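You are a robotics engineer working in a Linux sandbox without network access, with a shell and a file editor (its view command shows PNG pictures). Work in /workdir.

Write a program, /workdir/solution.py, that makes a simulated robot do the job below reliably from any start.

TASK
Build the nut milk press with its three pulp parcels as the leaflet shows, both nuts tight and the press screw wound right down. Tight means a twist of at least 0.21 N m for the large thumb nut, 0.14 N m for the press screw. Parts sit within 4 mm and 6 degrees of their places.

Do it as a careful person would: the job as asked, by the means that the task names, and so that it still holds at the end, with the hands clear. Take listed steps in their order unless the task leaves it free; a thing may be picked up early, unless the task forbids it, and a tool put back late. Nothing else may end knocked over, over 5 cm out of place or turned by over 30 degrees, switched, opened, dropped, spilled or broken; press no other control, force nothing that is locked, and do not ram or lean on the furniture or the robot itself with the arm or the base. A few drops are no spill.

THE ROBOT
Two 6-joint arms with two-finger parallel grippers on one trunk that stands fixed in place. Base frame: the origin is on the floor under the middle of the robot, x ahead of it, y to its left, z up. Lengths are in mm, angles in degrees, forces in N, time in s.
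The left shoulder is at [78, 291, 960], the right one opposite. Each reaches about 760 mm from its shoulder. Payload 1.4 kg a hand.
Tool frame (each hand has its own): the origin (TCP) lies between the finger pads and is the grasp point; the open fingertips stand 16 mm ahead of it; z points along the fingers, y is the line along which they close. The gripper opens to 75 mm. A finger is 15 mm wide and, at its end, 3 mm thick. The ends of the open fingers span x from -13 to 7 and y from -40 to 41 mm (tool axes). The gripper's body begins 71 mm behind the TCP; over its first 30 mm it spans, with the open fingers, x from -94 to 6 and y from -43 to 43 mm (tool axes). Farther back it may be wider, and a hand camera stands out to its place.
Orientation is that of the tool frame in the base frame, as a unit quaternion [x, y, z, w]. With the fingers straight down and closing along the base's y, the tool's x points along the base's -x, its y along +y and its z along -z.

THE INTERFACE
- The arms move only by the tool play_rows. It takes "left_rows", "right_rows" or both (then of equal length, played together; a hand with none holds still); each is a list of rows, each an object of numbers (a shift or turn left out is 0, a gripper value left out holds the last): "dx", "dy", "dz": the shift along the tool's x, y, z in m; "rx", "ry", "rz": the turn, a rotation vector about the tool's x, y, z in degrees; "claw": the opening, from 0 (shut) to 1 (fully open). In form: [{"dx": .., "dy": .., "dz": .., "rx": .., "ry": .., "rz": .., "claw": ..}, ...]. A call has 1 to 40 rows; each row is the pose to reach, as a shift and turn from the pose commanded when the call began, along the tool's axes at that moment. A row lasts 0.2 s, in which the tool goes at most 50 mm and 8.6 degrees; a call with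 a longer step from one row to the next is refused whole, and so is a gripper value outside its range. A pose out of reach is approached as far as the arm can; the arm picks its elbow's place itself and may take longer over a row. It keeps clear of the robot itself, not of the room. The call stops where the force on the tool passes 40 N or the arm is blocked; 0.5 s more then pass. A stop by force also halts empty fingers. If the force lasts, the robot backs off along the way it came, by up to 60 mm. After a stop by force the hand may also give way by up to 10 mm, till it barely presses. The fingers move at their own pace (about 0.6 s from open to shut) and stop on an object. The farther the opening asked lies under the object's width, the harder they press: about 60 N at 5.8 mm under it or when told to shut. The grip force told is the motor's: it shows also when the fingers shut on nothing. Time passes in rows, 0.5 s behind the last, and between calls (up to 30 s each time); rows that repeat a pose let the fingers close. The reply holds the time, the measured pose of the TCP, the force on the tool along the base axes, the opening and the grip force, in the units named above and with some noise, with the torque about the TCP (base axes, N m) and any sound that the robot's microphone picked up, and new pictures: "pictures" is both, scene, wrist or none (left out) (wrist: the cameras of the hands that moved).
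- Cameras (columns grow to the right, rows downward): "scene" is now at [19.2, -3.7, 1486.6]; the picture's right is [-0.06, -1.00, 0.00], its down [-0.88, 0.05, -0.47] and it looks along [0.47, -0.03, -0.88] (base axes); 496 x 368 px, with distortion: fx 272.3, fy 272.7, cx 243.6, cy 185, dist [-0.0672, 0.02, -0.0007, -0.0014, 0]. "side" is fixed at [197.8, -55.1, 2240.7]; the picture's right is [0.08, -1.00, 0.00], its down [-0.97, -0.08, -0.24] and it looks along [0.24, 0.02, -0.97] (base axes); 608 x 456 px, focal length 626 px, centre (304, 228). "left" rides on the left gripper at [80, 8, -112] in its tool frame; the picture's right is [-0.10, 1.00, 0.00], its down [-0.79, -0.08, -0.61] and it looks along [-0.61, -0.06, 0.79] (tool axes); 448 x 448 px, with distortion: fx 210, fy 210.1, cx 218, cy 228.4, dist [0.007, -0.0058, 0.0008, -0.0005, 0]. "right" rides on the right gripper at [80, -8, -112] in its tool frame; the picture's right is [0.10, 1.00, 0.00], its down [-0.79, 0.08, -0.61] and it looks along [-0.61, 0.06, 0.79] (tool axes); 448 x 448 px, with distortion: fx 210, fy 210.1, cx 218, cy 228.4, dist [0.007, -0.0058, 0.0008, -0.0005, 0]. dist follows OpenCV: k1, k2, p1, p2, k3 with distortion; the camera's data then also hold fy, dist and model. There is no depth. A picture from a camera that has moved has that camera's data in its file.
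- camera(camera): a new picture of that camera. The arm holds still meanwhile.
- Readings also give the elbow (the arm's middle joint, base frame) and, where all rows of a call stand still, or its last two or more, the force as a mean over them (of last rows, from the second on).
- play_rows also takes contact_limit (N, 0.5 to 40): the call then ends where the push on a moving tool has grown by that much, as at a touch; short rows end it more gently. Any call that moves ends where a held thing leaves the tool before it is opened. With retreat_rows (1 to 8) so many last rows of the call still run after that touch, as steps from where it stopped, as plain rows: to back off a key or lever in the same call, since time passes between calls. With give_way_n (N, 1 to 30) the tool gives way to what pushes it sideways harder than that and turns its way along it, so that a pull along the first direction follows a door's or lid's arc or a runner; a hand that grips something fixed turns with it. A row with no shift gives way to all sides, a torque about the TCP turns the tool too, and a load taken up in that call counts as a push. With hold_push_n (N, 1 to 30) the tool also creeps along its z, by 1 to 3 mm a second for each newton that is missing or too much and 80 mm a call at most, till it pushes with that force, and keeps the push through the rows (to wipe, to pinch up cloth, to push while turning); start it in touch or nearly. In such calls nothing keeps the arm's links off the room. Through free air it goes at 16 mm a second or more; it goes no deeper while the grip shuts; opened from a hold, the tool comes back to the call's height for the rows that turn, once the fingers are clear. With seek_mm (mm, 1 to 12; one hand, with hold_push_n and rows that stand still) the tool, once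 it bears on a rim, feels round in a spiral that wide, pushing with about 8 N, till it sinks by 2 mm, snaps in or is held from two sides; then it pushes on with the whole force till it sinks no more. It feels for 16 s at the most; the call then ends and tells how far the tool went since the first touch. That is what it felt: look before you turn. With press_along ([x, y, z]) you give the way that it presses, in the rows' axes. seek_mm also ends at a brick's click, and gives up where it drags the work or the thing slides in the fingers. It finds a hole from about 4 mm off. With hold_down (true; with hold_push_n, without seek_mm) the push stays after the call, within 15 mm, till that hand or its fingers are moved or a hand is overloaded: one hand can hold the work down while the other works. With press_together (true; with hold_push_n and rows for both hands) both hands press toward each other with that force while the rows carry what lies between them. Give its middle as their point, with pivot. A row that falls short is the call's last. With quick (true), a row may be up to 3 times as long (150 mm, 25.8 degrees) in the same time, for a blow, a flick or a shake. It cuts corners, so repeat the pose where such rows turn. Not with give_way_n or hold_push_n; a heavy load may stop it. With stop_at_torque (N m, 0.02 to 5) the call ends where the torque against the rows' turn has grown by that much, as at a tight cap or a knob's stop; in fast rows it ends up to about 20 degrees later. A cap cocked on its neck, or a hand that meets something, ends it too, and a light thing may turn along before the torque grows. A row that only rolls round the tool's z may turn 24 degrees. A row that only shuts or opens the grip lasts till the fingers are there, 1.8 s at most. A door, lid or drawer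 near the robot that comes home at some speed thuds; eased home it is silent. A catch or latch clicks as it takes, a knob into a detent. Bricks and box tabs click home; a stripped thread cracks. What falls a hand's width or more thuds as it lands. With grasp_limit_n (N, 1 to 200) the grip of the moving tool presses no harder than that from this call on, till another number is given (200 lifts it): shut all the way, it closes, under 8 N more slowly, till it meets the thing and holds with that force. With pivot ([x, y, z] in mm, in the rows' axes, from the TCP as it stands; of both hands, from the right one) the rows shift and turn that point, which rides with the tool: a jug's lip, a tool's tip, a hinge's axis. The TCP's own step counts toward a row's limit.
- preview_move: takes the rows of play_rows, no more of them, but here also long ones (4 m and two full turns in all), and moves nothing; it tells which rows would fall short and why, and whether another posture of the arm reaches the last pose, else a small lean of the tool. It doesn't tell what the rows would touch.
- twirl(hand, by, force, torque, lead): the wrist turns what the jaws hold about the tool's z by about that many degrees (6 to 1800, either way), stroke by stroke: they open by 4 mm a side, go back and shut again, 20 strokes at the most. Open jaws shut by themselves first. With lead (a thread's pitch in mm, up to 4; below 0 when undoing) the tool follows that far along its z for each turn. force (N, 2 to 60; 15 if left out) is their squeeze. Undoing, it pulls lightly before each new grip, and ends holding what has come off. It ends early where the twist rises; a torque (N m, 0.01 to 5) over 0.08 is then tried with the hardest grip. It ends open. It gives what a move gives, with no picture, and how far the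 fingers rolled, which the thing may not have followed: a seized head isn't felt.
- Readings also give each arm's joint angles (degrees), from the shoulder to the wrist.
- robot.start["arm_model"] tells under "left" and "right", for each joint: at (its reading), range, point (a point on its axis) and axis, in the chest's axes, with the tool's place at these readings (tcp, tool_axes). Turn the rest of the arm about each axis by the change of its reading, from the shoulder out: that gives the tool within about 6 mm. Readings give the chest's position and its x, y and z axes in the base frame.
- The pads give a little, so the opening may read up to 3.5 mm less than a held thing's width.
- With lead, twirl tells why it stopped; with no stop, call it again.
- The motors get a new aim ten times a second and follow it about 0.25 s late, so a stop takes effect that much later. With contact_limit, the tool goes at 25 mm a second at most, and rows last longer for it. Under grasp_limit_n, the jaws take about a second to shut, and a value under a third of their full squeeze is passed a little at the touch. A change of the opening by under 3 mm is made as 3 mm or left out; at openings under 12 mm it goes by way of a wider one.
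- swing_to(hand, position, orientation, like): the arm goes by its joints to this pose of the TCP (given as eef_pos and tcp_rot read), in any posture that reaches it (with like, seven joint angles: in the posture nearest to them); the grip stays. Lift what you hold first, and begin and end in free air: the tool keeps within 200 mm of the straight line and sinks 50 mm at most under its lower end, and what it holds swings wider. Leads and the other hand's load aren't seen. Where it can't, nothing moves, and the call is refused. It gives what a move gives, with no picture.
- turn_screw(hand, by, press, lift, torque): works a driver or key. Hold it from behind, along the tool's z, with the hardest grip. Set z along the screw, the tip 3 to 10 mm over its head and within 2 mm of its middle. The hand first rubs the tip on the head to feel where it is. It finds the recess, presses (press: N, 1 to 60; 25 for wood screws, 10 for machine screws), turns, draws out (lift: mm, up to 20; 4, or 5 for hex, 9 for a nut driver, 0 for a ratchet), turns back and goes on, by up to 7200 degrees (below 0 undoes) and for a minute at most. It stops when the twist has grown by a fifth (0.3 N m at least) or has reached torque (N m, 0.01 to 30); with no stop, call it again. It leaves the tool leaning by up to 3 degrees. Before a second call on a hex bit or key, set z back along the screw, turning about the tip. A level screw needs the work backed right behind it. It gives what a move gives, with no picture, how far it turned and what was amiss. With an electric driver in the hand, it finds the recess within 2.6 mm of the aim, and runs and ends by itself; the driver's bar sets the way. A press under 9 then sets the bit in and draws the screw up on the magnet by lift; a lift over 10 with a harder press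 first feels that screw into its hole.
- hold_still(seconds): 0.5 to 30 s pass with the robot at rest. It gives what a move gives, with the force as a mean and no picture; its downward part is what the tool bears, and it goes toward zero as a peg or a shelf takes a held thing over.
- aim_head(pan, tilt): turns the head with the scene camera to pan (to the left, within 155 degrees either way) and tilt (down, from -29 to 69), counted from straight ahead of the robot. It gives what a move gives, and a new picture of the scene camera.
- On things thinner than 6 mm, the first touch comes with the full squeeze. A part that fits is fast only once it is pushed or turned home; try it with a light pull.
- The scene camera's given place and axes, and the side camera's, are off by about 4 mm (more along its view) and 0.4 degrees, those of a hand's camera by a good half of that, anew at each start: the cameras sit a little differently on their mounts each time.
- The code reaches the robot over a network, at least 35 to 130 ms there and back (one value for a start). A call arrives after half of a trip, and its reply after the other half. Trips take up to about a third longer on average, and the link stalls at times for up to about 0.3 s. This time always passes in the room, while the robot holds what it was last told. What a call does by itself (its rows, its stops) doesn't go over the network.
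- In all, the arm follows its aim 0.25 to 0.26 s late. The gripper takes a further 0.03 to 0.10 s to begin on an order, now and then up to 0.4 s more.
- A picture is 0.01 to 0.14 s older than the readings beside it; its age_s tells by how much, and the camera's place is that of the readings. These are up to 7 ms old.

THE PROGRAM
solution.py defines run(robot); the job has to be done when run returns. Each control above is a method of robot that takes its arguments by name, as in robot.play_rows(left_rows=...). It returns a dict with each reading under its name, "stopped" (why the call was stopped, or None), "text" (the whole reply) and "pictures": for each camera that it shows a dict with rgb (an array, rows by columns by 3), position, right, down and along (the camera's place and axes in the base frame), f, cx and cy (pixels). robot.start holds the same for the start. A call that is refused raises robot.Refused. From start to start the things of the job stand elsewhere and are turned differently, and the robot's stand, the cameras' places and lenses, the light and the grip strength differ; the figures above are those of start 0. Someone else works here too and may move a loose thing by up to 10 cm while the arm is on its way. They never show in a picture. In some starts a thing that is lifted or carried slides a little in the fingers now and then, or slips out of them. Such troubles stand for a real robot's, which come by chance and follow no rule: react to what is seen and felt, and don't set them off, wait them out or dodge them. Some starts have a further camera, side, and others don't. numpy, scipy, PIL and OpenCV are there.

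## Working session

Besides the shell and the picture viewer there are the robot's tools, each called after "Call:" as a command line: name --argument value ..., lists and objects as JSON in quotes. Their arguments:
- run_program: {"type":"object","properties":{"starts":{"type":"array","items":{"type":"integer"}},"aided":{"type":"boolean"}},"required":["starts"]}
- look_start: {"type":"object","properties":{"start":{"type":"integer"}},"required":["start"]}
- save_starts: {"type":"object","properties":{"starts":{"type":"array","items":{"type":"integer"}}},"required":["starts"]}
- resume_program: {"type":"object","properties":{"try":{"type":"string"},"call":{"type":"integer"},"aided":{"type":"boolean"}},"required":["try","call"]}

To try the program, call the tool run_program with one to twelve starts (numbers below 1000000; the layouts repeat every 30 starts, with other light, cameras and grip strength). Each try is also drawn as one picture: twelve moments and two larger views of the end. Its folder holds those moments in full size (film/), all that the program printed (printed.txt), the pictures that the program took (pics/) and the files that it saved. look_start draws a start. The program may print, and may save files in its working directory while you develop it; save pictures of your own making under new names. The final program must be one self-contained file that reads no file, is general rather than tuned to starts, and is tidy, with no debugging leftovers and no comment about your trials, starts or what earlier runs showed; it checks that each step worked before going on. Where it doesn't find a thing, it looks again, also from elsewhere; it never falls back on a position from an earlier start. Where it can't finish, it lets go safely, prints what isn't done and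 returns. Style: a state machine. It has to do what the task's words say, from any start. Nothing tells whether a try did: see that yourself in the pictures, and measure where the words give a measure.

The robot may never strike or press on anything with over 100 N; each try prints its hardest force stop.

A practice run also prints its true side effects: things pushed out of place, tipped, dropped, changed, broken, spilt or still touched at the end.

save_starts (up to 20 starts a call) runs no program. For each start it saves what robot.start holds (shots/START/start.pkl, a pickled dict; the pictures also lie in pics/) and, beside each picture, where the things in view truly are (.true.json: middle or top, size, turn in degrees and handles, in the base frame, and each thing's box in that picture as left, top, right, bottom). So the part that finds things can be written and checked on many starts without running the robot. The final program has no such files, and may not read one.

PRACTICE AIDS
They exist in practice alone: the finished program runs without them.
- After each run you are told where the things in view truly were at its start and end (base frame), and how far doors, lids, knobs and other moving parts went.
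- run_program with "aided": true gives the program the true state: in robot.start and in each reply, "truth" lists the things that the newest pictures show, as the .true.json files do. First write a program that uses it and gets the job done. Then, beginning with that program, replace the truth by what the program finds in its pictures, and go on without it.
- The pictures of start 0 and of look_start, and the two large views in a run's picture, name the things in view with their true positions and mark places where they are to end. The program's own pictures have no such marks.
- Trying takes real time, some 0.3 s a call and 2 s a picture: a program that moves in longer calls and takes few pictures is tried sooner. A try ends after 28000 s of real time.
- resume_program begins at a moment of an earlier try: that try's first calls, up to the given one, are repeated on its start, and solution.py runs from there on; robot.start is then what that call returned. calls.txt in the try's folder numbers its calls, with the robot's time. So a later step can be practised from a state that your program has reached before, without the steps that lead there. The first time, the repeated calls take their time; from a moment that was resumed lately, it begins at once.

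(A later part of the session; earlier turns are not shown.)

```bash
cd /workdir && cat src/f_arm.py src/g_plan.py
```

```text
# ------------------------------------------------------------------ moving an arm

class Trouble(Exception):
    """A step didn't work; it may be tried again."""


class Arm:
    """Drives one arm by its joints, making up for their friction and for the errors of their readings."""
    # Errors: the arm's foot, the joints' zeros, their give under load, the tool, and what is left at the present pose.
    PRIOR = np.array([3, 3, 3, 0.4, 0.4, 0.4, 1, 1.2, 1.2, 1.6, 1.6, 1.6, 0.01, 0.12, 0.15, 0.8, 0.8, 0.3,
                      1, 1, 1, 0.4, 0.4, 0.4, 0.8, 0.8, 0.8, 0.25, 0.25, 0.25])
    PULSE_GAIN = np.array([1.0, 1.2, 1.3, 0.7, 0.7, 0.6])

    def __init__(self, robot, world, name):
        self.robot, self.world, self.name = robot, world, name
        self.side = 1 if name == 'left' else -1
        self.root = np.array([60.0, 300.0 * self.side, 960.0])
        self.mount = camera_mount(self.side)
        self.errors, self.slots = np.zeros(len(self.PRIOR)), world.allot(self.PRIOR)
        self.both = [self]
        self.friction, self.sag = FRICTION.copy(), SAG.copy()
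        self.threshold = np.tile(1.5 * FRICTION, (2, 1))
        self.held, self.grasp, self.q = None, None, np.zeros(6)
        self.read(robot.start)
        self.aim, self.last_seen_from = self.q.copy(), self.q.copy()

    def station(self, reach, heading, height, tilt=0.0, roll=0.0):
        """A tool pose given from the arm's foot; heading and roll count outward."""
        heading *= self.side
        return tool(np.r_[self.root[:2] + reach * rot('z', heading)[:2, 0], height], heading, tilt, roll * self.side)

    def read(self, reply):
        r = reply[self.name + '_joint angles']
        q = np.array([-self.side * r[0], r[1], r[3], r[4], self.side * (r[5] - 90), -self.side * r[6]])
        J = np.radians(jacobian(self.root, q)[:3] * 1000)
        miss = reply[self.name + '_eef_pos'] - forward(self.root, q)[:3, 3]
        q += J.T @ np.linalg.solve(J @ J.T + 4 * np.eye(3), miss)
        self.q = np.clip(self.q, q - PLAY, q + PLAY)
        self.opening = reply[self.name + '_opening']
        self.reply = reply

    # -- the true pose

    def true_pose(self, q, errors=None):
        e = self.errors if errors is None else errors
        T, points, axes = chain(self.root, q)
        centres = np.array([(points[1] + points[2]) / 2, (points[2] + points[3]) / 2, points[4], apply(T, np.array([-44, 0, -90.0]))])
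        weights = np.array([0.0137, 0.0098, 0.0069, 0.0069]) * (np.arange(6)[:, None] < (2, 3, 5, 6))
        levers = weights @ centres - weights.sum(1)[:, None] * points
        load = levers[:, 0] * axes[:, 1] - levers[:, 1] * axes[:, 0]
        bent = forward(np.zeros(3), q + e[6:12] + e[12:18] * load)
        return shifted(twist(e[:6]) @ bent @ twist(e[18:24] + e[24:]), self.root)

    def camera_derivatives(self, q):
        back = inv(self.true_pose(q) @ self.mount)
        return np.array([untwist(back @ self.true_pose(q, self.errors + 0.01 * unit) @ self.mount) * 100
                         for unit in np.eye(len(self.errors))]).T

    def age_errors(self, q):
        """What the error model left over at the last picture holds the less, the farther the arm has gone since."""
        keep = 0.9 * np.exp(-np.linalg.norm(q - self.last_seen_from) / 40)
        self.last_seen_from = q
        local, cov = slice(self.slots.stop - 6, self.slots.stop), self.world.cov
        self.errors[-6:] *= keep
        cov[local] *= keep
        cov[:, local] *= keep
        cov[local, local] += np.diag(self.PRIOR[-6:] ** 2 * (1 - keep ** 2))

    @property
    def pose(self):
        return self.true_pose(self.q)

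    def solve(self, T, margin=0.0, rounds=2):
        """The readings at which the tool truly is at T; None if it can't get there."""
        q = inverse(self.root, T)
        for share in (0.02, 0.05):
            if q is None:
                q = inverse(self.root, shifted(T, share * (self.root - T[:3, 3])))
        if not within_limits(q, -8):
            return None
        for _ in range(rounds):
            q = inverse(self.root, T @ inv(self.true_pose(q)) @ forward(self.root, q))
            if q is None:
                return None
        return q if within_limits(q, margin) else None

    # -- rows

    def rows(self, aims, claw=None):
        back = inv(forward(self.root, self.aim))
        rows = []
        for aim in aims:
            step = untwist(back @ forward(self.root, aim)) * (0.001, 0.001, 0.001, 1, 1, 1)
            rows.append(dict(zip(('dx', 'dy', 'dz', 'rx', 'ry', 'rz'), step.tolist())))
            if claw is not None:
                rows[-1]['claw'] = float(np.clip(claw / 75, 0, 1))
        return rows

    def send(self, aims, claw=None, **options):
        """Gives the motors these aims, one for each row."""
        steps, last = [], self.aim
        for aim in np.clip(aims, JOINT_LOW - (1.5, 1.5, 8, 1.5, 1.5, 1.5), JOINT_HIGH + 1.5):
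            distance, angle = gap(forward(self.root, last), forward(self.root, aim))
            n = int(max(distance / 46, angle / 8)) + 1
            steps += [last + (aim - last) * (i + 1) / n for i in range(n)]
            last = aim
        for i in range(0, len(steps), 40):
            part = steps[i:i + 40]
            self.read(self.robot.play_rows(**{self.name + '_rows': self.rows(part, claw)}, **options))
            self.aim = part[-1]
            if self.reply['stopped'] or any('out of reach' in key for key in self.reply):
                self.aim = self.balance(self.q)
                raise Trouble(f'the {self.name} arm was stopped: {self.reply["stopped"]}')

    def jump(self, q):
        """Goes to q in free air by an absolute command, after which the motors' aim is known."""
        T = forward(self.root, q)
        self.read(self.robot.swing_to(hand=self.name, position=T[:3, 3].tolist(), orientation=quaternion(T[:3, :3]).tolist()))
        self.aim = q.copy()

    def push(self, force, q=None):
        """How much further the aims must lie for the tool to exert this force (N, room axes)."""
        return jacobian(self.root, self.q if q is None else q)[:3].T @ force / STIFFNESS

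    def balance(self, q):
        """The aims that hold the arm and its load at q without leaning on the friction."""
        return q + self.sag + (self.push((0, 0, PARTS[self.held.kind].weight), q) if self.held else 0)

    def lead(self, goals):
        """Aims that make the joints pass through the goals in spite of their friction, and each joint's last way."""
        at, aim, way, aims = self.q, self.aim, np.zeros(6), []
        for goal in goals:
            moves = np.abs(goal - at) > STILL + PLAY
            way = np.where(moves, np.sign(goal - at), way)
            aim = np.where(moves, self.balance(goal) + way * self.friction, aim)
            at = np.where(moves, goal, at)
            aims.append(aim)
        return aims, way

    def follow(self, goals, claw=None, free=False, **options):
        """Passes through the goals. Where it ends in free air, what it misses by refines friction and sag."""
        aims, way = self.lead(goals)
        travelled = np.abs(goals[-1] - goals[max(0, len(goals) - 6)]) > 1
        self.send(aims + aims[-1:], claw, **options)
        if free:
            miss = np.clip(goals[-1] - self.q, -0.8, 0.8) * travelled
            self.sag += 0.12 * miss
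            self.friction = np.clip(self.friction + 0.12 * miss * way, 0.5 * FRICTION, 1.7 * FRICTION)

    def relax(self, claw=None, rows=1, **options):
        """Puts every aim in the middle of its joint's friction, so that nothing creeps or presses."""
        self.send([self.balance(self.q)] * rows, claw, **options)

    def grip(self, opening, **options):
        """Moves the fingers alone and waits for them."""
        self.send([self.aim], opening, **options)
        for _ in range(4):
            before = self.opening
            self.send([self.aim])
            if abs(self.opening - before) < 0.5:
                break

    def pulse(self, change):
        """Moves joints by less than they slip when pulled steadily."""
        before, middle, way = self.q, self.balance(self.q), (change > 0).astype(int)
        moves = np.abs(change) > STILL
        size = moves * np.sign(change) * (self.threshold[way, range(6)] + np.abs(change) / self.PULSE_GAIN)
        self.send([middle + size, middle + moves * change])
        missing = np.clip((change - (self.q - before)) * np.sign(change), -0.5, 0.3) / self.PULSE_GAIN
        self.threshold[way, range(6)] += 0.6 * moves * missing
        self.threshold = np.clip(self.threshold, FRICTION, 2.5 * FRICTION)

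    def pace(self, corners, speed=1.0):
        """Rows along straight stretches of joint space, easing out at the end."""
        dense = [corners[0]]
        for a, b in zip(corners, corners[1:]):
            n = int(np.abs(b - a).max() / 4) + 1
            dense += [a + (b - a) * (i + 1) / n for i in range(n)]
        poses = [forward(self.root, q) for q in dense]
        times = np.cumsum([0] + [max(np.max(np.divide(gap(A, B), (40, 7))), 1e-6) / speed for A, B in zip(poses, poses[1:])])
        n = int(times[-1]) + 2
        share = np.r_[0.4, np.ones(n - 2), 0.5, 0.15]
        moments = np.cumsum(share) / share.sum() * times[-1]
        return list(np.array([np.interp(moments, times, column) for column in np.array(dense).T]).T)

    def line(self, T, speed=0.4):
        """Rows along the straight line from the tool's pose to T."""
        start = self.pose
        n = int(np.max(np.divide(gap(start, T), (10, 3)))) + 1
        corners = [self.solve(between(start, T, (i + 1) / n)) for i in range(n)]
        if any(q is None for q in corners):
            raise Trouble(f'the {self.name} arm does not reach along a line')
        return self.pace([self.q] + corners, speed)

    # -- looking

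    def view(self):
        """A new picture of the hand's camera, with the hand blanked out."""
        view = View(self.robot.camera(camera=self.name)['pictures'][self.name])
        view.q, view.opening = self.q, self.opening
        return view

    def take_in(self, view):
        pieces = finger_pieces(view.opening) + [box_corners(box) + (0, 0, 6) for box in PALM]
        view.blank([apply(inv(self.mount), piece) for piece in pieces], 2)
        self.world.observe(view, self, view.q)
        return view

    def look(self):
        return self.take_in(self.view())

    def find_mount(self, views):
        """Finds the camera's place on the hand from the open fingers, which are the same in all these views."""
        view = views[0]
        shared = view.smooth
        view.smooth = np.median([each.smooth for each in views], axis=0).astype(np.float32)
        prior, shift = np.diag([2.0, 2.0, 2.5, 0.15, 0.15, 0.15]) ** 2, np.zeros(6)
        for spread in (None, 2, 1.5, 1.2, 1, 0.8, 0.8):
            view.T = camera_mount(self.side) @ twist(shift)
            edges = Edges(view, finger_outline(view.opening), np.eye(4), masked=False)
            uv, moves, _ = edges.linearise(inv(view.T))
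            if spread is None:
                shift = best_shift(view, uv, edges.normals, moves, prior)
            else:
                offsets, trust = edges.match(uv, spread)
                shift = np.linalg.solve(np.linalg.inv(prior) + moves.T @ (moves * trust[:, None]),
                                        moves.T @ (trust * (offsets + moves @ shift)))
        self.mount, view.smooth = camera_mount(self.side) @ twist(shift), shared


# ------------------------------------------------------------------ keeping clear, and choosing grasps

class Hold:
    """A way to pinch a part: at (x, y), the jaws moving across the given directions, the tips down to low."""

    def __init__(self, x, y, directions, width, low, high, cost=0.0, final=True):
        self.x, self.y, self.directions, self.width, self.low, self.high = x, y, directions, width, low, high
        self.cost, self.final = cost, final        # final: good enough for setting it on the press


class Part:
    def __init__(self, weight, squeeze, holds):
        self.weight, self.squeeze, self.holds = weight, squeeze, holds


def along(places, width, low, high):
    return [Hold(x, 0, [0], width, low, high, abs(x) / 2, abs(x) <= 40) for x in sorted({*places, *np.negative(places)})]


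def around(width, low, high):
    return [Hold(0, 0, [0], width, low, high)]


PARTS = {
    'cup': Part(0.4, 20, around(55, 20, 36)),
    'sieve': Part(0.4, 20, around(57, 13, 24)),
    'pan': Part(1.5, 200, [Hold(0, -62, [90, 270], 20, 1, 11)]
                + [Hold(x, y, [90, 270], 2, 4, 17, 30, False) for x in (-69, 69) for y in (-30, 0, 30)]
                + [Hold(x, y, [0, 180], 2, 4, 17, 30, False) for x in (-40, 40) for y in (-47, 47)]),
    'short rack': Part(0.4, 200, along([0, 15, 30, 50], 56, 1, 10)),
    'parcel': Part(0.6, 5, along([0, 12, 25], 52, 2.5, 16)),
    'rack': Part(0.5, 200, along([0, 10, 20, 35, 60, 85], 56, 0.5, 8)),
    'board': Part(1.0, 200, along([0, 10, 20, 35, 60, 85], 56, 1, 11) + [Hold(0, 0, range(0, 180, 15), 45, 11, 16, 45, False)]),
    'block': Part(0.2, 30, around(36, 7, 16)),
    'bar': Part(1.5, 200, along([0, 20, 40, 70], 34, 2, 14)),
    'collar': Part(0.2, 30, around(22, 1, 8)),
    'nut': Part(0.5, 30, around(30, 5.5, 15)),
    'screw': Part(0.5, 30, around(44, 36, 50)),
}
TILTS = (0, 8, -8, 15, -15, 22, -22, 30, -30, 38, 45, 50, 55)


class Grasp:
    """The tool's pose in a part's frame, leaning about the line along which the jaws close."""

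    def __init__(self, hold, direction, tilt):
        self.hold, self.tilt = hold, tilt
        self.opening = min(72, hold.width + 22)
        self.cost = hold.cost + abs(tilt) / 3 + (tilt / 10) ** 2
        R = tool((0, 0, 0), direction, tilt)[:3, :3]
        pad = R @ (-1.5, 0, 16 - (hold.high - hold.low) / 2)
        lowest = min((R @ (x, 0, 16))[2] for x in FINGER[0, 1:3])
        self.T = pose(R, (hold.x - pad[0], hold.y - pad[1], hold.low - lowest))


GRASPS = {kind: sorted((Grasp(hold, direction, tilt) for hold in part.holds for direction in hold.directions for tilt in TILTS),
                       key=lambda grasp: grasp.cost) for kind, part in PARTS.items()}


def turns(kind, T):
    """The poses that look the same as T."""
    return [T @ flat(0, 0, 0, yaw) for yaw in np.arange(0, 360, SHAPES[kind].period or 15)]


def grid_in(box, step):
    axes = [np.linspace(low, high, int((high - low) / step) + 2) for low, high in box]
    points = np.array(np.meshgrid(*axes)).reshape(3, -1).T
    return points[((points == box[:, 0]) | (points == box[:, 1])).any(1)]


def finger_points():
    points = []
    for z in np.r_[16:-20:-3, -20:-68:-6]:
        x0, x1, thick = (np.interp(-z, -FINGER[:, 0], column) for column in FINGER[:, 1:].T)
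        points += [(x, y, z) for x in np.linspace(x0, x1, int((x1 - x0) / 7) + 2) for y in np.linspace(0, thick, int(thick / 12) + 2)]
    return np.array(points)


class Obstacles:
    """Height maps of the scene, widened by several margins."""
    CELL, CORNER, CELLS = 2.0, np.array([-300.0, -1000.0]), (700, 1050)
    FINGER = finger_points()
    CAMERA = grid_in(np.array([[-12, 12], [-12, 12], [-22, 2]], float), 11)
    PALM = np.vstack([grid_in(PALM[0], 10), grid_in(np.array([[-10, 70], [-8, 8], [-130, -118]], float), 10)])

    def __init__(self, world, without=(), extra=()):
        self.prisms = [(box_corners([(-300, 135), (-450, 450), (0,)])[:, :2], 895.0)]
        for shape, T in [(thing.shape, thing.T) for thing in world.known if not thing.arm and thing not in without] + list(extra):
            self.prisms += [(corners[:, :2], corners[:, 2].max()) for corners in shape.pieces(T)]
        self.prisms.sort(key=lambda prism: prism[1])
        self.maps = {}

    def heights(self, points, margin):
        if margin not in self.maps:
            heights = self.maps[margin] = np.full(self.CELLS, TABLE, np.float32)
            for outline, top in self.prisms:
                hull = cv2.convexHull(np.round((outline - self.CORNER)[:, ::-1] / self.CELL * 16).astype(np.int32))
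                cv2.fillConvexPoly(heights, hull, float(top), shift=4)
                cv2.polylines(heights, [hull], True, float(top), max(1, int(2 * margin / self.CELL)), shift=4)
        i = np.clip(np.round((points[:, :2] - self.CORNER) / self.CELL), 0, np.subtract(self.CELLS, 1)).astype(int)
        return self.maps[margin][i[:, 0], i[:, 1]]

    def above(self, points, margin, clearance):
        return (points[:, 2] >= self.heights(points, margin) + clearance).all()

    def allow(self, arm, q, opening, roomy=False, load=None, T=None):
        """Whether hand and forearm are clear at q. With roomy, by enough for travelling, and so is the load."""
        T = arm.true_pose(q) if T is None else T
        half = self.FINGER + (0, opening / 2, 0)
        if not self.above(apply(T, np.vstack([half, half * (1, -1, 1)])), *((12, 14) if roomy else (2, -1))):
            return False
        if not self.above(apply(T, np.vstack([self.PALM, apply(arm.mount, self.CAMERA)])), *((14, 14) if roomy else (4, 3))):
            return False
        if load and not self.above(apply(T @ load.T, load.shape.points[::2]), 12, 14):
            return False
        _, points, axes = chain(arm.root, q)
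        balls = [points[2] + (points[3] - points[2]) * share for share in np.linspace(0, 1, 8)]
        balls += [points[4], points[4] - 58 * axes[4], apply(T, np.array([-44, 0, -128.0]))]
        return self.above(np.array(balls), *((46, 46) if roomy else (36, 34)))


def strain(q):
    """A cost that grows near the joints' limits."""
    room = np.minimum(q - JOINT_LOW, JOINT_HIGH - q)
    return np.sum(np.maximum(0, (5, 5, 20, 8, 12, 16) - room) ** 2) / 20 + abs(q[5]) / 30 + abs(q[4]) / 10


def best_pose(arm, obstacles, grasp, places, rise):
    """The cost and the best of these poses of a part at which the arm can hold it so and lift it straight up."""
    options = []
    for T in places:
        q = arm.solve(T @ grasp.T, 2, rounds=1)
        if q is not None:
            options.append((strain(q), q, T))
    for cost, q, T in sorted(options, key=lambda option: option[0]):
        if obstacles.allow(arm, q, grasp.opening, T=T @ grasp.T):
            high = arm.solve(raised(T @ grasp.T, rise), 1, rounds=1)
            if high is not None:
                return max(cost, strain(high) / 2), T
    return None


def route(arm, obstacles, goal, opening):
    """Corners in joint space that lead to the goal: up from both ends, drawn in as far as needed, and across."""
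    tucked = inverse(arm.root, tool(arm.root + (290, 0, 85), 0, 12))

    def passable(a, b):
        n = int(np.max(np.abs(b - a) / (2.5, 2.5, 3, 5, 6, 8))) + 1
        return all(obstacles.allow(arm, a + (b - a) * i / n, opening, True, arm.held) for i in range(n + 1))

    def exits(q):
        found, climb = [], [q]
        for height in range(0, 260, 20):
            if height:
                top = arm.solve(raised(arm.true_pose(q), height), rounds=1)
                if top is None:
                    break
                climb = climb + [top]
            if obstacles.allow(arm, climb[-1], opening, True, arm.held) and height % 40 == 0 or not found:
                for share in (0, 0.3, 0.6, 1):
                    inner = climb[-1] + share * (tucked - climb[-1]) * (0, 1, 1, 1, 1, 0)
                    if not passable(climb[-1], inner):
                        break
                    found.append((height + 300 * share, climb + [inner]))
        return found or [(1000, climb + [climb[-1] + (tucked - climb[-1]) * (0, 1, 1, 1, 1, 0)])]

    if passable(arm.q, goal):
        return [arm.q, goal]
    outs, backs = exits(arm.q), exits(goal)
    for _, out, back in sorted(((a + b, out, back) for a, out in outs for b, back in backs), key=lambda pair: pair[0]):
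        if passable(out[-1], back[-1]):
            return out + back[::-1]
    raise Trouble(f'no way for the {arm.name} arm')


def options(arm, obstacles, kind, places, rise, final=False, most=12):
    """The cheapest grasps with which the arm holds the part at one of these places: cost, grasp and place."""
    found = []
    if min(np.linalg.norm(T[:2, 3] - arm.root[:2]) for T in places) < 790:
        for grasp in GRASPS[kind]:
            if len(found) >= most and grasp.cost > found[most - 1][0]:
                break
            best = (grasp.hold.final or not final) and best_pose(arm, obstacles, grasp, places, rise)
            if best:
                found = sorted(found + [(grasp.cost + best[0], grasp, best[1])], key=lambda option: option[0])
    return found[:most]


class Floor:
    """How far each spot of the table is from the nearest thing, kept outline or edge."""

    def __init__(self, world, without=(), kept=()):
        free = np.uint8(world.table)
        for outline in [thing.shape.footprint(thing.T) for thing in world.things if not thing.arm and thing not in without] + list(kept):
            cv2.fillConvexPoly(free, np.int32((outline - Chart.CORNER)[:, ::-1] / Chart.CELL * 16), 0, shift=4)
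        self.room = cv2.distanceTransform(np.pad(free, 1), cv2.DIST_L2, 5)[1:-1, 1:-1] * Chart.CELL

    def clearance(self, kind, places):
        """The room round a part at each of these places."""
        points = SHAPES[kind].points
        points = np.vstack([points[::len(points) // 70 + 1], np.zeros(3)])
        xy = np.einsum('nij,kj->nki', places[:, :2, :3], points) + places[:, None, :2, 3]
        return self.room[Chart.cell(xy.reshape(-1, 2))].reshape(len(places), -1).min(1)

    def spots(self, kind):
        """Free places for a part, and the room round each."""
        xy = np.mgrid[200:620:15, -420:860:15].reshape(2, -1).T
        xy = xy[self.room[Chart.cell(xy)] > SHAPES[kind].size[:2].min() / 2]
        places = np.array([flat(x, y, TABLE, yaw) for x, y in xy for yaw in range(0, int(SHAPES[kind].period) or 1, 15)]).reshape(-1, 4, 4)
        room = self.clearance(kind, places)
        return places[room > 12], room[room > 12]
```

```bash
cd /workdir && cat src/h_skills.py src/i_haul.py; cat dev/harness.py dev/load.py dev/plot.py dev/mk.sh dev/t_phys.py dev/t_survey.py w/tab.py
```

```text
# ------------------------------------------------------------------ looking, picking and placing

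HOVER = 40.0
SURVEY = [(230, -8, 985, 0, 0), (440, -30, 1030, 22, 0), (260, -40, 985, 0, 20),
          (440, 0, 1030, 22, -15), (230, 35, 985, 0, -20), (440, 32, 1030, 22, 15)]


def note(*words):
    print(*words, flush=True)


class Hands:
    """What the two arms can do with the things in the world."""

    def __init__(self, robot):
        self.robot, self.world = robot, World()
        self.left, self.right = self.arms = [Arm(robot, self.world, name) for name in ('left', 'right')]
        self.left.both = self.right.both = self.arms

    def park(self, arm):
        rest = inverse(arm.root, arm.station(230, 75, 1030, 10))
        if np.abs(arm.q - rest).max() > 6:
            arm.follow(arm.pace(route(arm, Obstacles(self.world), rest, 75)), 75, free=True)

    def travel(self, arm, T, opening=None):
        goal = arm.solve(T)
        if goal is None:
            raise Trouble(f'out of the {arm.name} arm\'s reach')
        self.park(self.right if arm is self.left else self.left)
        corners = route(arm, Obstacles(self.world), goal, max(arm.opening, opening or 0))
        arm.follow(arm.pace(corners), opening, free=True)

    def overview(self, pan=12, also=()):
        """Checks with the head's camera where the loose things lie, and looks for those that are missing."""
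        for arm in self.arms:
            self.park(arm)
        view = View(self.robot.aim_head(pan=pan, tilt=55)['pictures']['scene'])
        unsure = [thing for thing in self.world.known if not thing.fitted and thing.kind not in ('base', 'holder')] + list(also)
        for thing in unsure:
            thing.lost = True
        self.world.search(view, head=True)
        for thing in unsure:
            thing.lost &= not self.world.vacant(thing.kind, thing.T)

    def survey(self, arm, turn=0):
        """Looks over the arm's side of the table; this also calibrates the arm."""
        views = []
        for reach, heading, height, tilt, roll in SURVEY:
            self.travel(arm, arm.station(reach, heading + turn, height, tilt, roll), 75)
            views.append(arm.view())
        if not arm.calibrated:
            arm.find_mount(views)
        for view in views:
            self.world.search(arm.take_in(view))

    def confirm(self, arm, thing):
        """Makes sure from close by that the thing is where it is believed to be."""
        self.world.doubt([thing], LYING * [1.5, 1.5, 1, 1, 1, 1.0 * bool(thing.shape.period)])
        view = arm.look()
        before, quality = thing.T, thing.quality or 0
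        thing.lost = True
        self.world.search(view)
        trace('   confirm', thing.kind, quality, thing.lost, gap(before, thing.T))
        if thing.lost and quality > 0.62:
            thing.lost = False
        if thing.lost or gap(before, thing.T)[0] > 15:
            raise Trouble(f'the {thing.kind} has been moved')
        if thing.T is not before:
            arm.look()

    def pick(self, arm, thing, grasp, start):
        self.world.put(thing, start, LYING * 1.5)
        self.travel(arm, raised(start @ grasp.T, HOVER), grasp.opening)
        self.confirm(arm, thing)
        target = thing.T @ grasp.T
        arm.follow(arm.line(raised(target, thing.shape.size[2] - grasp.hold.low + 4)), free=True)
        arm.follow(arm.line(target, 0.15))
        trace('   at grasp', untwist(inv(target) @ arm.pose))
        arm.relax()
        arm.grip(0, grasp_limit_n=PARTS[thing.kind].squeeze)
        trace('   closed', arm.opening, arm.reply[arm.name + '_gripper_force'])
        if abs(arm.opening - grasp.hold.width + 1) > 5:
            arm.grip(grasp.opening)
            raise Trouble(f'the jaws missed the {thing.kind}')
        T = inv(arm.pose) @ thing.T
        T = twist(np.r_[0, 0, 0, -untwist(T @ grasp.T)[3:] * (1, 0, bool(thing.shape.period))]) @ T
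        T[1, 3] -= apply(T, np.array([grasp.hold.x, grasp.hold.y, (grasp.hold.low + grasp.hold.high) / 2]))[1]
        self.world.put(thing, T, [1.0, 1.0, 0.8, 1, 1, 1], arm)
        arm.held, arm.grasp = thing, grasp
        arm.follow(arm.line(raised(arm.pose, HOVER)))
        self.inspect(arm)
        trace('   lifted', thing.quality, untwist(inv(T) @ thing.T), 'z', thing.place[2, 3] - TABLE)

    def inspect(self, arm):
        arm.relax()
        arm.look()

    def release(self, arm, rise):
        thing, grasp = arm.held, arm.grasp
        obstacles = Obstacles(self.world)
        opening = next((w for w in np.arange(grasp.opening, grasp.hold.width + 9, -3) if obstacles.allow(arm, arm.q, w)), grasp.hold.width + 9)
        self.world.put(thing, thing.place, [1.2, 1.2, 1.2, 1.2, 1.2, 1.2])
        arm.held = None
        arm.relax()
        arm.grip(opening)
        arm.follow(arm.line(raised(arm.pose, 12), 0.2))
        arm.follow(arm.line(raised(arm.pose, rise - 12)), grasp.opening)
        arm.look()

    def put(self, arm, target):
        """Sets the held thing down on the table."""
        thing = arm.held
        self.travel(arm, raised(target @ inv(thing.T), HOVER))
        self.inspect(arm)
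        arm.follow(arm.line(raised(target @ inv(thing.T), 6)), free=True)
        arm.follow(arm.line(raised(target @ inv(thing.T), -4), 0.15))
        trace('   put', untwist(inv(target) @ thing.place))
        self.release(arm, HOVER)
        self.world.put(thing, flat(*thing.T[:2, 3], TABLE, yaw_of(thing.T)), LYING * 1.5)

    def correction(self, arm, target):
        """Turns of the shoulder and the wrist that would bring the held thing's origin and heading to the target."""
        place = arm.held.place
        _, points, axes = chain(arm.root, arm.q)
        J = np.vstack([np.radians(np.cross(axes, place[:3, 3] - points)).T, axes[:, 2]])
        miss = np.r_[target[:3, 3] - place[:3, 3], wrap(yaw_of(target) - yaw_of(place))]
        joints = [1, 3, 4, 5] if arm.held.shape.period else [1, 3, 4]
        change = np.zeros(6)
        change[joints] = np.linalg.solve(J[:len(joints), joints], miss[:len(joints)])
        wrist = J[:, 3:] @ change[3:]
        return change, np.hypot(*wrist[:2]) + abs(np.radians(wrist[3])) * arm.held.shape.size[0] / 2 * (len(joints) - 3)

    def align(self, arm, target, tolerance):
        """Trims the wrist until lowering the shoulder alone would land the held thing on the target."""
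        misses = []
        for _ in range(8):
            change, miss = self.correction(arm, target)
            misses.append(miss)
            if miss < tolerance:
                break
            arm.pulse(change * (0, 0, 0, 1, 1, 1))
        trace('     align', np.array(misses))

    def standing_proud(self, thing, seat):
        """How high the highest point of the thing's underside is over its seat."""
        return apply(inv(seat) @ thing.place, thing.shape.points * (1, 1, 0))[:, 2].max()

    def thread(self, arm, seat, lip, tolerance):
        """Lowers the held thing past an edge that is lip above its seat; seat() gives the seat's newest pose."""
        thing, sink = arm.held, min(lip, 8)
        for attempt in range(8):
            arm.follow(arm.line(raised(seat() @ inv(thing.T), lip + 5), 0.25), free=True)
            for _ in range(2):
                self.inspect(arm)
                trace('   hover', thing.quality, self.world.base.quality, untwist(inv(seat()) @ thing.place))
                self.align(arm, raised(seat(), lip), tolerance)
            change = self.correction(arm, raised(seat(), lip - sink - 3))[0] * (0, 1, 0, 0, 0, 0)
            arm.follow([arm.q + change * share for share in (0.1, 0.25, 0.45, 0.7, 1)])
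            trace('   lowered', untwist(inv(seat()) @ thing.place), 'lip', lip, 'proud', self.standing_proud(thing, seat()))
            if thing.place[2, 3] - seat()[2, 3] < lip - min(lip / 2, 3.5):
                return
        raise Trouble(f'the {thing.kind} does not go in')


# ------------------------------------------------------------------ bringing the base and far parts within reach

POSTS = np.array([[-POST_X, POST_Y, 0], [POST_X, POST_Y, 0]])
WORK_REACH = 345.0                      # from the left arm's foot to the middle between the posts
BASE_MIDDLE, BASE_GYRATION = np.array([0, 10.0, 0]), 130.0


def dragged(T, pin, goal, middle=BASE_MIDDLE, gyration=BASE_GYRATION):
    """The poses that a sliding thing goes through while a point of it is drawn straight to the goal."""
    start = apply(T, pin)[:2]
    n = int(np.linalg.norm(goal - start) / 15) + 1
    step, yaw, poses = (goal - start) / n, yaw_of(T), []
    for i in range(n):
        lever = rot('z', yaw) @ (pin - middle)
        yaw += np.degrees((lever[0] * step[1] - lever[1] * step[0]) / (gyration ** 2 + lever @ lever))
        poses.append(flat(*(start + (i + 1) * step), TABLE, yaw) @ flat(*-pin))
    return poses


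def under_base(poses, points, margin):
    """Which points the base covers at any of these poses."""
    poses = np.array(poses)
    local = np.einsum('nji,nkj->nki', poses[:, :2, :2], points[None, :, :2] - poses[:, None, :2, 3])
    return (np.linalg.norm(np.maximum(np.abs(local) - (120, 97.5), 0), axis=2) < margin).any(0)


class Site:
    """Plans how the left arm draws the base by its posts to where it can work on it."""

    def __init__(self, world, arm):
        self.world, self.root = world, arm.root[:2]
        self.edge = Chart.CORNER[0] + Chart.CELL * np.argmax(world.table.any(1))
        self.things = [thing for thing in world.known if thing not in world.press]
        outlines = [apply(thing.T, thing.shape.points[::len(thing.shape.points) // 30 + 1]) for thing in self.things]
        self.points = np.vstack(outlines)
        self.owners = np.repeat(np.arange(len(outlines)), [len(outline) for outline in outlines])

    def touched(self, poses, margin):
        return [self.things[i] for i in np.unique(self.owners[under_base(poses, self.points, margin)])]

    def fault(self, T):
        """How far from ideal the base stands at T; up to 1 will do."""
        posts = apply(T, POSTS)[:, :2] - self.root
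        return max((np.linalg.norm(posts, axis=1).max() - WORK_REACH - 14) / 30, (WORK_REACH - np.linalg.norm(posts.mean(0))) / 35,
                   abs(wrap(yaw_of(T) - bearing(posts.mean(0)) - 90, 180)) / 18, (self.edge + 60 - apply(T, BASE_MIDDLE)[0]) / 15, 0)

    def course(self, first, detour, goals):
        """Pulls, each a post and its waypoints, that bring the posts to the goals; and the poses on the way."""
        pulls, poses, post = [], [self.world.base.T], first
        while len(pulls) < 4 and (not pulls or self.fault(poses[-1]) > 0.6):
            waypoints = detour * (not pulls) + [goals[post]]
            for waypoint in waypoints:
                poses += dragged(poses[-1], POSTS[post], waypoint)
            pulls.append((post, waypoints))
            post = 1 - post
        return pulls, poses

    def plan(self):
        posts, courses = apply(self.world.base.T, POSTS)[:, :2], []
        for heading in range(-10, 50, 5):
            for side in (-90, 90):
                goal = flat(*self.root, 0, heading) @ flat(WORK_REACH, 0, 0, side) @ flat(0, -POST_Y)
                goal[0, 3] += max(0, self.edge + 70 - apply(goal, BASE_MIDDLE)[0])
                goals = apply(goal, POSTS)[:, :2]
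                if abs(wrap(yaw_of(goal) - yaw_of(self.world.base.T))) > 135:
                    continue
                for first in (0, 1):
                    ahead = goals[first] - posts[first]
                    detours = [[posts[first] + ahead * share] for share in ((0, 0.6), (0, 1), (0.3, 1))] if ahead[1] > 50 else []
                    for detour in [[]] + detours:
                        pulls, poses = self.course(first, detour, goals)
                        way = sum(gap(A, B)[0] for A, B in zip(poses, poses[1:]))
                        cost = len(pulls) + way / 150 + 4 * self.fault(poses[-1]) + 2 * (side > 0) + 0.2 * len(detour)
                        cost += max(0, np.linalg.norm(posts[first] - self.root) - 620) / 10
                        cost += sum({'holder': 3, 'screw': 5}.get(thing.kind, 0.7) for thing in self.touched(poses, 24))
                        cost += 50 * any(thing.kind == 'holder' for thing in self.touched(poses[3:] or poses, 10))
                        courses.append((cost, pulls, poses))
        return min(courses, key=lambda course: course[0])[1:]


# ---- development harness
import pickle, time, traceback
np.set_printoptions(precision=2, suppress=True, linewidth=200)
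class Logged:
    def __init__(s, robot):
        s._r = robot; s.log = [('start', {}, robot.start)]; s.start = robot.start; s.Refused = robot.Refused
    def __getattr__(s, name):
        f = getattr(s._r, name)
        def call(**kw):
            rep = f(**kw); s.log.append((name, kw, rep)); return rep
        return call
    def save(s): pickle.dump(s.log, open('log.pkl', 'wb'))
KIND={'press base':'base','catch cup':'cup','brass sieve':'sieve','drip pan':'pan','short drain rack':'short rack','pulp parcel':'parcel','long press rack':'rack','pressing board':'board','red thrust block':'block','green cross bar':'bar','steel collar':'collar','large thumb nut':'nut'}
def at(a, r, head, z, tilt=0, roll=0):
    return tool(np.r_[a.root[:2] + r * rot('z', head)[:2, 0], z], head, tilt, roll)
def true_things(truth):
    if isinstance(truth, dict): truth = truth['things']
    return [(KIND[t['name']], flat(*t['centre'][:2], TABLE, t['yaw']) @ flat(0, 18 * (t['name'] == 'drip pan'))) for t in truth]
import sys,glob,json,pickle,time;sys.path.insert(0,'/workdir/dev')
for f in sorted(glob.glob('/workdir/src/*.py')): exec(compile(open(f).read(),f,'exec'))
from plot import *
np.set_printoptions(precision=2,suppress=True,linewidth=200)
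KIND={'press base':'base','catch cup':'cup','brass sieve':'sieve','drip pan':'pan','short drain rack':'short rack','pulp parcel':'parcel','long press rack':'rack','pressing board':'board','red thrust block':'block','green cross bar':'bar','steel collar':'collar','large thumb nut':'nut'}
def truth(s):
    th={}
    for f in glob.glob(f'/workdir/shots/{s%30}/pics/*.true.json'):
        for t in json.load(open(f))['things']: th[(t['name'],tuple(t['centre']))]=t
    return [(KIND[t['name']],flat(*t['centre'][:2],TABLE,t['yaw'])@flat(0,18*(t['name']=='drip pan'))) for t in th.values()]
def overlay(view,items,z=2,gain=.7):
    im=cv2.resize((255*(view.rgb/255.)**gain).astype(np.uint8),None,fx=z,fy=z,interpolation=cv2.INTER_CUBIC)
    e=cv2.resize(view.free,None,fx=z,fy=z,interpolation=0);im[(cv2.dilate(e,np.ones((2,2)))>e)]=(0,0,255)
    for sh,T in items:
        ed=Edges(view,sh,T,items)
        for p in view.pixels(apply(T,ed.points)): cv2.circle(im,tuple(np.round(((p+.5)*z-.5)*16).astype(int)),12,(0,255,255),-1,cv2.LINE_AA,4)
    return im
def views_of(run,arms):
    L=pickle.load(open(f'/workdir/runs/{run}/log.pkl','rb'));V=[]
    for name,kw,rep in L[1:]:
        if 'left_joint angles' in rep:
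            for a in arms.values(): a.read(rep)
        for c,p in (rep.get('pictures') or {}).items():
            if c in arms: v=View(p);v.q=arms[c].q;v.opening=arms[c].opening;v.arm=arms[c];v.T0=v.T;V.append(v)
    return V
def fresh(s):
    class R: start=pickle.load(open(f'/workdir/shots/{s%30}/start.pkl','rb'))
    W=World();arms={n:Arm(R,W,n) for n in('left','right')}
    for a in arms.values(): a.both=list(arms.values())
    return W,arms
def survey_of(run):
    s=int(run.split('start')[1]);L=pickle.load(open(f'/workdir/runs/{run}/log.pkl','rb'))
    class R: start=L[0][2]
    W=World();arms={n:Arm(R,W,n) for n in('left','right')}
    for a in arms.values(): a.both=list(arms.values())
    head=[View(rep['pictures']['scene']) for n,kw,rep in L if n=='aim_head'];V=views_of(run,arms)
    return s,W,arms,head,V
RUNS=sorted(p.split('/')[-1] for p in glob.glob('/workdir/runs/012_*'))
import numpy as np, cv2
def plot(series, w=600, h=400, title='', lines=True):
    im=np.full((h,w,3),255,np.uint8);X=np.concatenate([s[0] for s in series]);Y=np.concatenate([s[1] for s in series])
    x0,x1,y0,y1=X.min(),X.max()+1e-9,Y.min(),Y.max()+1e-9
    f=lambda x,y:(int(45+(x-x0)/(x1-x0)*(w-55)),int(h-25-(y-y0)/(y1-y0)*(h-45)))
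    def ticks(a,b):
        s=10**np.floor(np.log10((b-a)/3));s*=[1,2,5][int(np.searchsorted([8,16],(b-a)/s))];return np.arange(np.ceil(a/s)*s,b,s)
    for t in ticks(x0,x1): cv2.line(im,f(t,y0),f(t,y1),(220,220,220));cv2.putText(im,'%g'%round(t,5),(f(t,y0)[0]-10,h-8),0,.4,(0,0,0))
    for t in ticks(y0,y1): cv2.line(im,f(x0,t),f(x1,t),(220,220,220));cv2.putText(im,'%g'%round(t,5),(2,f(x0,t)[1]+4),0,.4,(0,0,0))
    for s,c in zip(series,[(200,0,0),(0,0,220),(0,140,0),(160,0,160),(0,150,150),(0,0,0)]*9):
        p=[f(x,y) for x,y in zip(s[0],s[1])]
        if lines: cv2.polylines(im,[np.array(p)],False,c,1,cv2.LINE_AA)
        for q in p: cv2.circle(im,q,2,c,-1)
    cv2.putText(im,title,(50,14),0,.5,(0,0,0));return im
def grid(ims,cols,path='/workdir/w/a.png'):
    h=max(i.shape[0] for i in ims);w=max(i.shape[1] for i in ims);W=np.zeros((-(-len(ims)//cols)*h,cols*w,3),np.uint8)
    for k,i in enumerate(ims): W[k//cols*h:k//cols*h+i.shape[0],k%cols*w:k%cols*w+i.shape[1]]=i
    cv2.imwrite(path,W[:,:,::-1])
cd /workdir; cat src/*.py dev/harness.py "$@" > solution.py; python -m py_compile solution.py
SEAT = {'cup': (0, -60, 14), 'sieve': (0, -60, 38), 'pan': (0, 28, 68), 'short rack': (0, 28, 70)}
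TRUTH2 = [('base', 437, 300, -99), ('cup', 256, 125, 0), ('sieve', 227, 7, 0), ('pan', 556, 78, -90), ('short rack', 706, 18, 17), ('parcel', 362, 115, 13), ('rack', 381, 622, 93), ('parcel', 385, 32, 2), ('rack', 463, 566, -89), ('parcel', 326, -162, -92),
          ('board', 566, 580, 86), ('block', 192, 518, 0), ('bar', 281, 640, 95), ('collar', 455, -86, 0), ('collar', 394, -63, 0), ('nut', 299, -14, 0), ('holder', 306, 340, 0)]
def setup(R):
    H = Hands(R); W = H.world
    for k, x, y, yaw in TRUTH2 + EXTRA: W.add(k, flat(x, y, TABLE, yaw), 2)
    for a in (H.right, H.left):
        a.jump(inverse(a.root, at(a, 230, a.q[0], 1030, 10))); V = []
        if a.side < 0: H.left.jump(inverse(H.left.root, at(H.left, 230, H.left.q[0], 1030, 10)))
        for r, head, z, tilt, roll in [(300, -25, 1000, 8, 0), (290, 10, 1000, 5, 30), (300, 45, 1000, 8, -25), (450, 5, 1030, 25, -15)]:
            a.follow(a.pace([a.q, inverse(a.root, at(a, r, -head * a.side, z, tilt, -roll * a.side))]), free=True); V.append(a.view())
        a.find_mount(V)
        for v in V: a.take_in(v)
        if a.side < 0: a.follow(a.pace([a.q, inverse(a.root, at(a, 230, -50, 1030, 10))]), free=True)
    return H
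def seat(H, a, thing, local, entry, rise):
    base = H.world.of_kind('base')[0]
    grasp, start, end = H.plan(a, thing, turns(thing.kind, base.T @ flat(*local)), rise)
    note(thing.kind, 'tilt', grasp.tilt, 'hold', grasp.hold.x, grasp.hold.y, 't', a.reply['clock'])
    local = inv(base.T) @ end
    H.pick(a, thing, grasp, start)
    H.travel(a, raised(end @ inv(thing.T), rise)); a.look()
    for lip in entry:
        a.follow(a.line(raised(base.T @ local @ inv(thing.T), lip + 4)), free=True); a.relax(); a.look()
        note('   hover', thing.quality, untwist(inv(base.T @ local) @ thing.place))
        H.align(a, raised(base.T @ local, lip), .4); a.look()
        H.align(a, raised(base.T @ local, lip), .4)
        ch, _ = H.correction(a, raised(base.T @ local, lip - 4)); ch *= (0, 1, 0, 0, 0, 0)
        a.follow([a.q + ch * k for k in (.1, .4, .7, 1)])
        note('   lowered', untwist(inv(base.T @ local) @ thing.place), 'lip', lip)
    a.follow(a.line(raised(base.T @ local @ inv(thing.T), -3), .2))
    note('   down', untwist(inv(base.T @ local) @ thing.place), a.reply['left_force']); a.look()
    note('   seen', thing.quality, untwist(inv(base.T @ local) @ thing.place))
    H.release(a, HOVER); thing.fitted = True
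    note('   left', thing.quality, untwist(inv(base.T @ local) @ thing.place))
EXTRA = [('screw',238,328,0),('nut',252,-95,0)]
def run(robot):
    R = Logged(robot)
    try:
        H = setup(R); W = H.world; a = H.left
        for t in W.things: note(t.kind, t.T[:2, 3], yaw_of(t.T))
        seat(H, a, W.of_kind('cup')[0], SEAT['cup'], [4], 40)
        seat(H, a, W.of_kind('sieve')[0], SEAT['sieve'], [12], 40)
        seat(H, a, W.of_kind('pan')[0], SEAT['pan'], [7], 40)
    except Exception: traceback.print_exc()
    R.save()

class Servo:
    def __init__(s, robot, name):
        s.robot, s.name, s.sign = robot, name, 1 if name == 'left' else -1
        s.root = np.array([60., 300 * s.sign, 960]); s.lag = np.array([SAG - FRICTION, SAG + FRICTION]); s.way = np.zeros(6, int)
        s.read(robot.start)
    def read(s, rep):
        r = rep[s.name + '_joint angles']; q = np.array([-s.sign * r[0], r[1], r[3], r[4], s.sign * (r[5] - 90), -s.sign * r[6]])
        J = np.radians(jacobian(s.root, q)[:3] * 1000)
        s.q = q + J.T @ np.linalg.solve(J @ J.T + 4 * np.eye(3), rep[s.name + '_eef_pos'] - forward(s.root, q)[:3, 3]); s.rep = rep
    def swing(s, T):
        s.read(s.robot.swing_to(hand=s.name, position=T[:3, 3].tolist(), orientation=quaternion(T[:3, :3]).tolist())); s.aim = inverse(s.root, T)
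    def send(s, aims, **kw):
        pts = []; a = s.aim
        for b in aims:
            d, g = gap(forward(s.root, a), forward(s.root, b)); n = int(max(d / 47, g / 8.2)) + 1
            pts += [a + (b - a) * (i + 1) / n for i in range(n)]; a = b
        for i in range(0, len(pts), 40):
            I = inv(forward(s.root, s.aim)); rows = []
            for b in pts[i:i + 40]:
                v = untwist(I @ forward(s.root, b)); rows.append(dict(zip(('dx', 'dy', 'dz', 'rx', 'ry', 'rz'), (v * [.001, .001, .001, 1, 1, 1]).tolist())))
            s.read(s.robot.play_rows(**{s.name + '_rows': rows}, **kw)); s.aim = b
            if s.rep['stopped'] or any('reach' in k for k in s.rep): print('STOP', s.rep['text'])
    def follow(s, goals, rest=1, **kw):
        at, aim, aims = s.q.copy(), s.aim.copy(), []; turned = s.q.copy()
        for g in goals:
            go = np.abs(g - at) > STILL; way = np.where(go, g > at, s.way).astype(int); turned = np.where(way != s.way, at, turned); s.way = way
            at = np.where(go, g, at); aim = np.where(go, g + s.lag[way, range(6)], aim); aims.append(aim)
        q0 = s.q; s.send(aims + [aim] * rest, **kw)
        for j in np.nonzero(np.abs(at - q0) > 0)[0]:
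            seen = s.aim[j] - s.q[j]; w = s.way[j]
            if abs(s.q[j] - turned[j]) > .05 or (seen - s.lag[w, j]) * (2 * w - 1) > 0: s.lag[w, j] = seen
    def goj(s, T, **kw):
        q = inverse(s.root, T); assert within_limits(q), q
        d, g = gap(forward(s.root, s.q), T); n = int(max(d / 40, g / 7, np.abs(q - s.q).max() / 7)) + 2
        t = np.r_[np.arange(1, n - 1), n - 1.4, n - 1.1, n - 1] / (n - 1)
        s.follow([s.q + (q - s.q) * k for k in t], **kw); return q
    def err(s, T):
        return (forward(s.root, s.q)[:3, 3] - T[:3, 3]) @ rot('z', s.q[0]), gap(forward(s.root, s.q), T)[1]
def at(a, r, head, z, tilt=0, roll=0):
    return tool(np.r_[a.root[:2] + r * rot('z', head)[:2, 0], z], head, tilt, roll)
def run(robot):
    R = Logged(robot)
    try:
        arms = [Servo(R, n) for n in ('left', 'right')]
        for a in arms:
            a.swing(at(a, 230, a.q[0], 1030, 10)); a.goj(at(a, 230, 75 * a.sign, 1030, 10))
        for pan in (25, -5): R.aim_head(pan=pan, tilt=55)
        for a in arms:
            inward = -a.sign
            for r, head, z, tilt, roll in [(300, -25, 1000, 8, 0), (290, 10, 1000, 5, 30), (300, 45, 1000, 8, -25), (450, 35, 1030, 28, 15), (450, 5, 1030, 25, -15), (450, -25, 1030, 25, 0)]:
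                T = at(a, r, head * inward, z, tilt, roll * inward); a.goj(T, pictures='wrist'); print(a.name, *a.err(T), a.aim - a.q)
            if a.sign > 0: a.goj(at(a, 230, 75 * a.sign, 1030, 10))
        if TEST:
            a = arms[0]; rng = np.random.default_rng(0)
            for k in range(6):
                T = at(a, rng.uniform(300, 400), rng.uniform(10, 40), 900, rng.uniform(0, 20), rng.uniform(-90, 90)); a.goj(raised(T, 60)); print('arrive', *a.err(raised(T, 60)))
                a.follow([inverse(a.root, raised(T, h)) for h in (59, 50, 40, 30, 20, 12, 10)]); print('  down', *a.err(raised(T, 10)), a.aim - a.q)
                a.follow([inverse(a.root, raised(T, h)) for h in (6, 4)]); print('  down', *a.err(raised(T, 4)), a.aim - a.q)
                for i in range(4):
                    a.follow([inverse(a.root, raised(T, 4))]); print('   fix', *a.err(raised(T, 4)), a.aim - a.q)
                a.read(R.hold_still(seconds=3)); print('  wait', *a.err(raised(T, 4)), a.aim - a.q)
                a.follow([inverse(a.root, raised(T, h)) for h in (3, 0, -3)]); print('  down', *a.err(raised(T, -3)), a.aim - a.q)
    except Exception: traceback.print_exc()
    R.save()
TEST = True
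import json,glob,pickle,os
import numpy as np
allt={}
for s in range(30):
    th={}
    for f in glob.glob(f'shots/{s}/pics/*.true.json'):
        for t in json.load(open(f))['things']:
            th[(t['name'],tuple(t['centre']))]=t
    allt[s]=list(th.values())
names=sorted({t['name'] for s in allt for t in allt[s]})
print(names)
for n in names:
    print('==',n, {tuple(t['size']) for s in allt for t in allt[s] if t['name']==n},{tuple(t['foot_top_z']) for s in allt for t in allt[s] if t['name']==n}, {t['tilt'] for s in allt for t in allt[s] if t['name']==n})
    print('  '.join(f"{s}:"+'|'.join(f"{t['centre'][0]:.0f},{t['centre'][1]:.0f},{t['yaw']:.0f}" for t in allt[s] if t['name']==n) for s in allt))
for s in range(30):
    d=pickle.load(open(f'shots/{s}/start.pkl','rb'))
    print(s,list(d['pictures']),d['left_eef_pos'],d['right_eef_pos'],d['chest position'],d['head pan, tilt'],d['pictures']['scene']['f'],d['pictures']['left']['f'],d['pictures']['scene']['position'])
```

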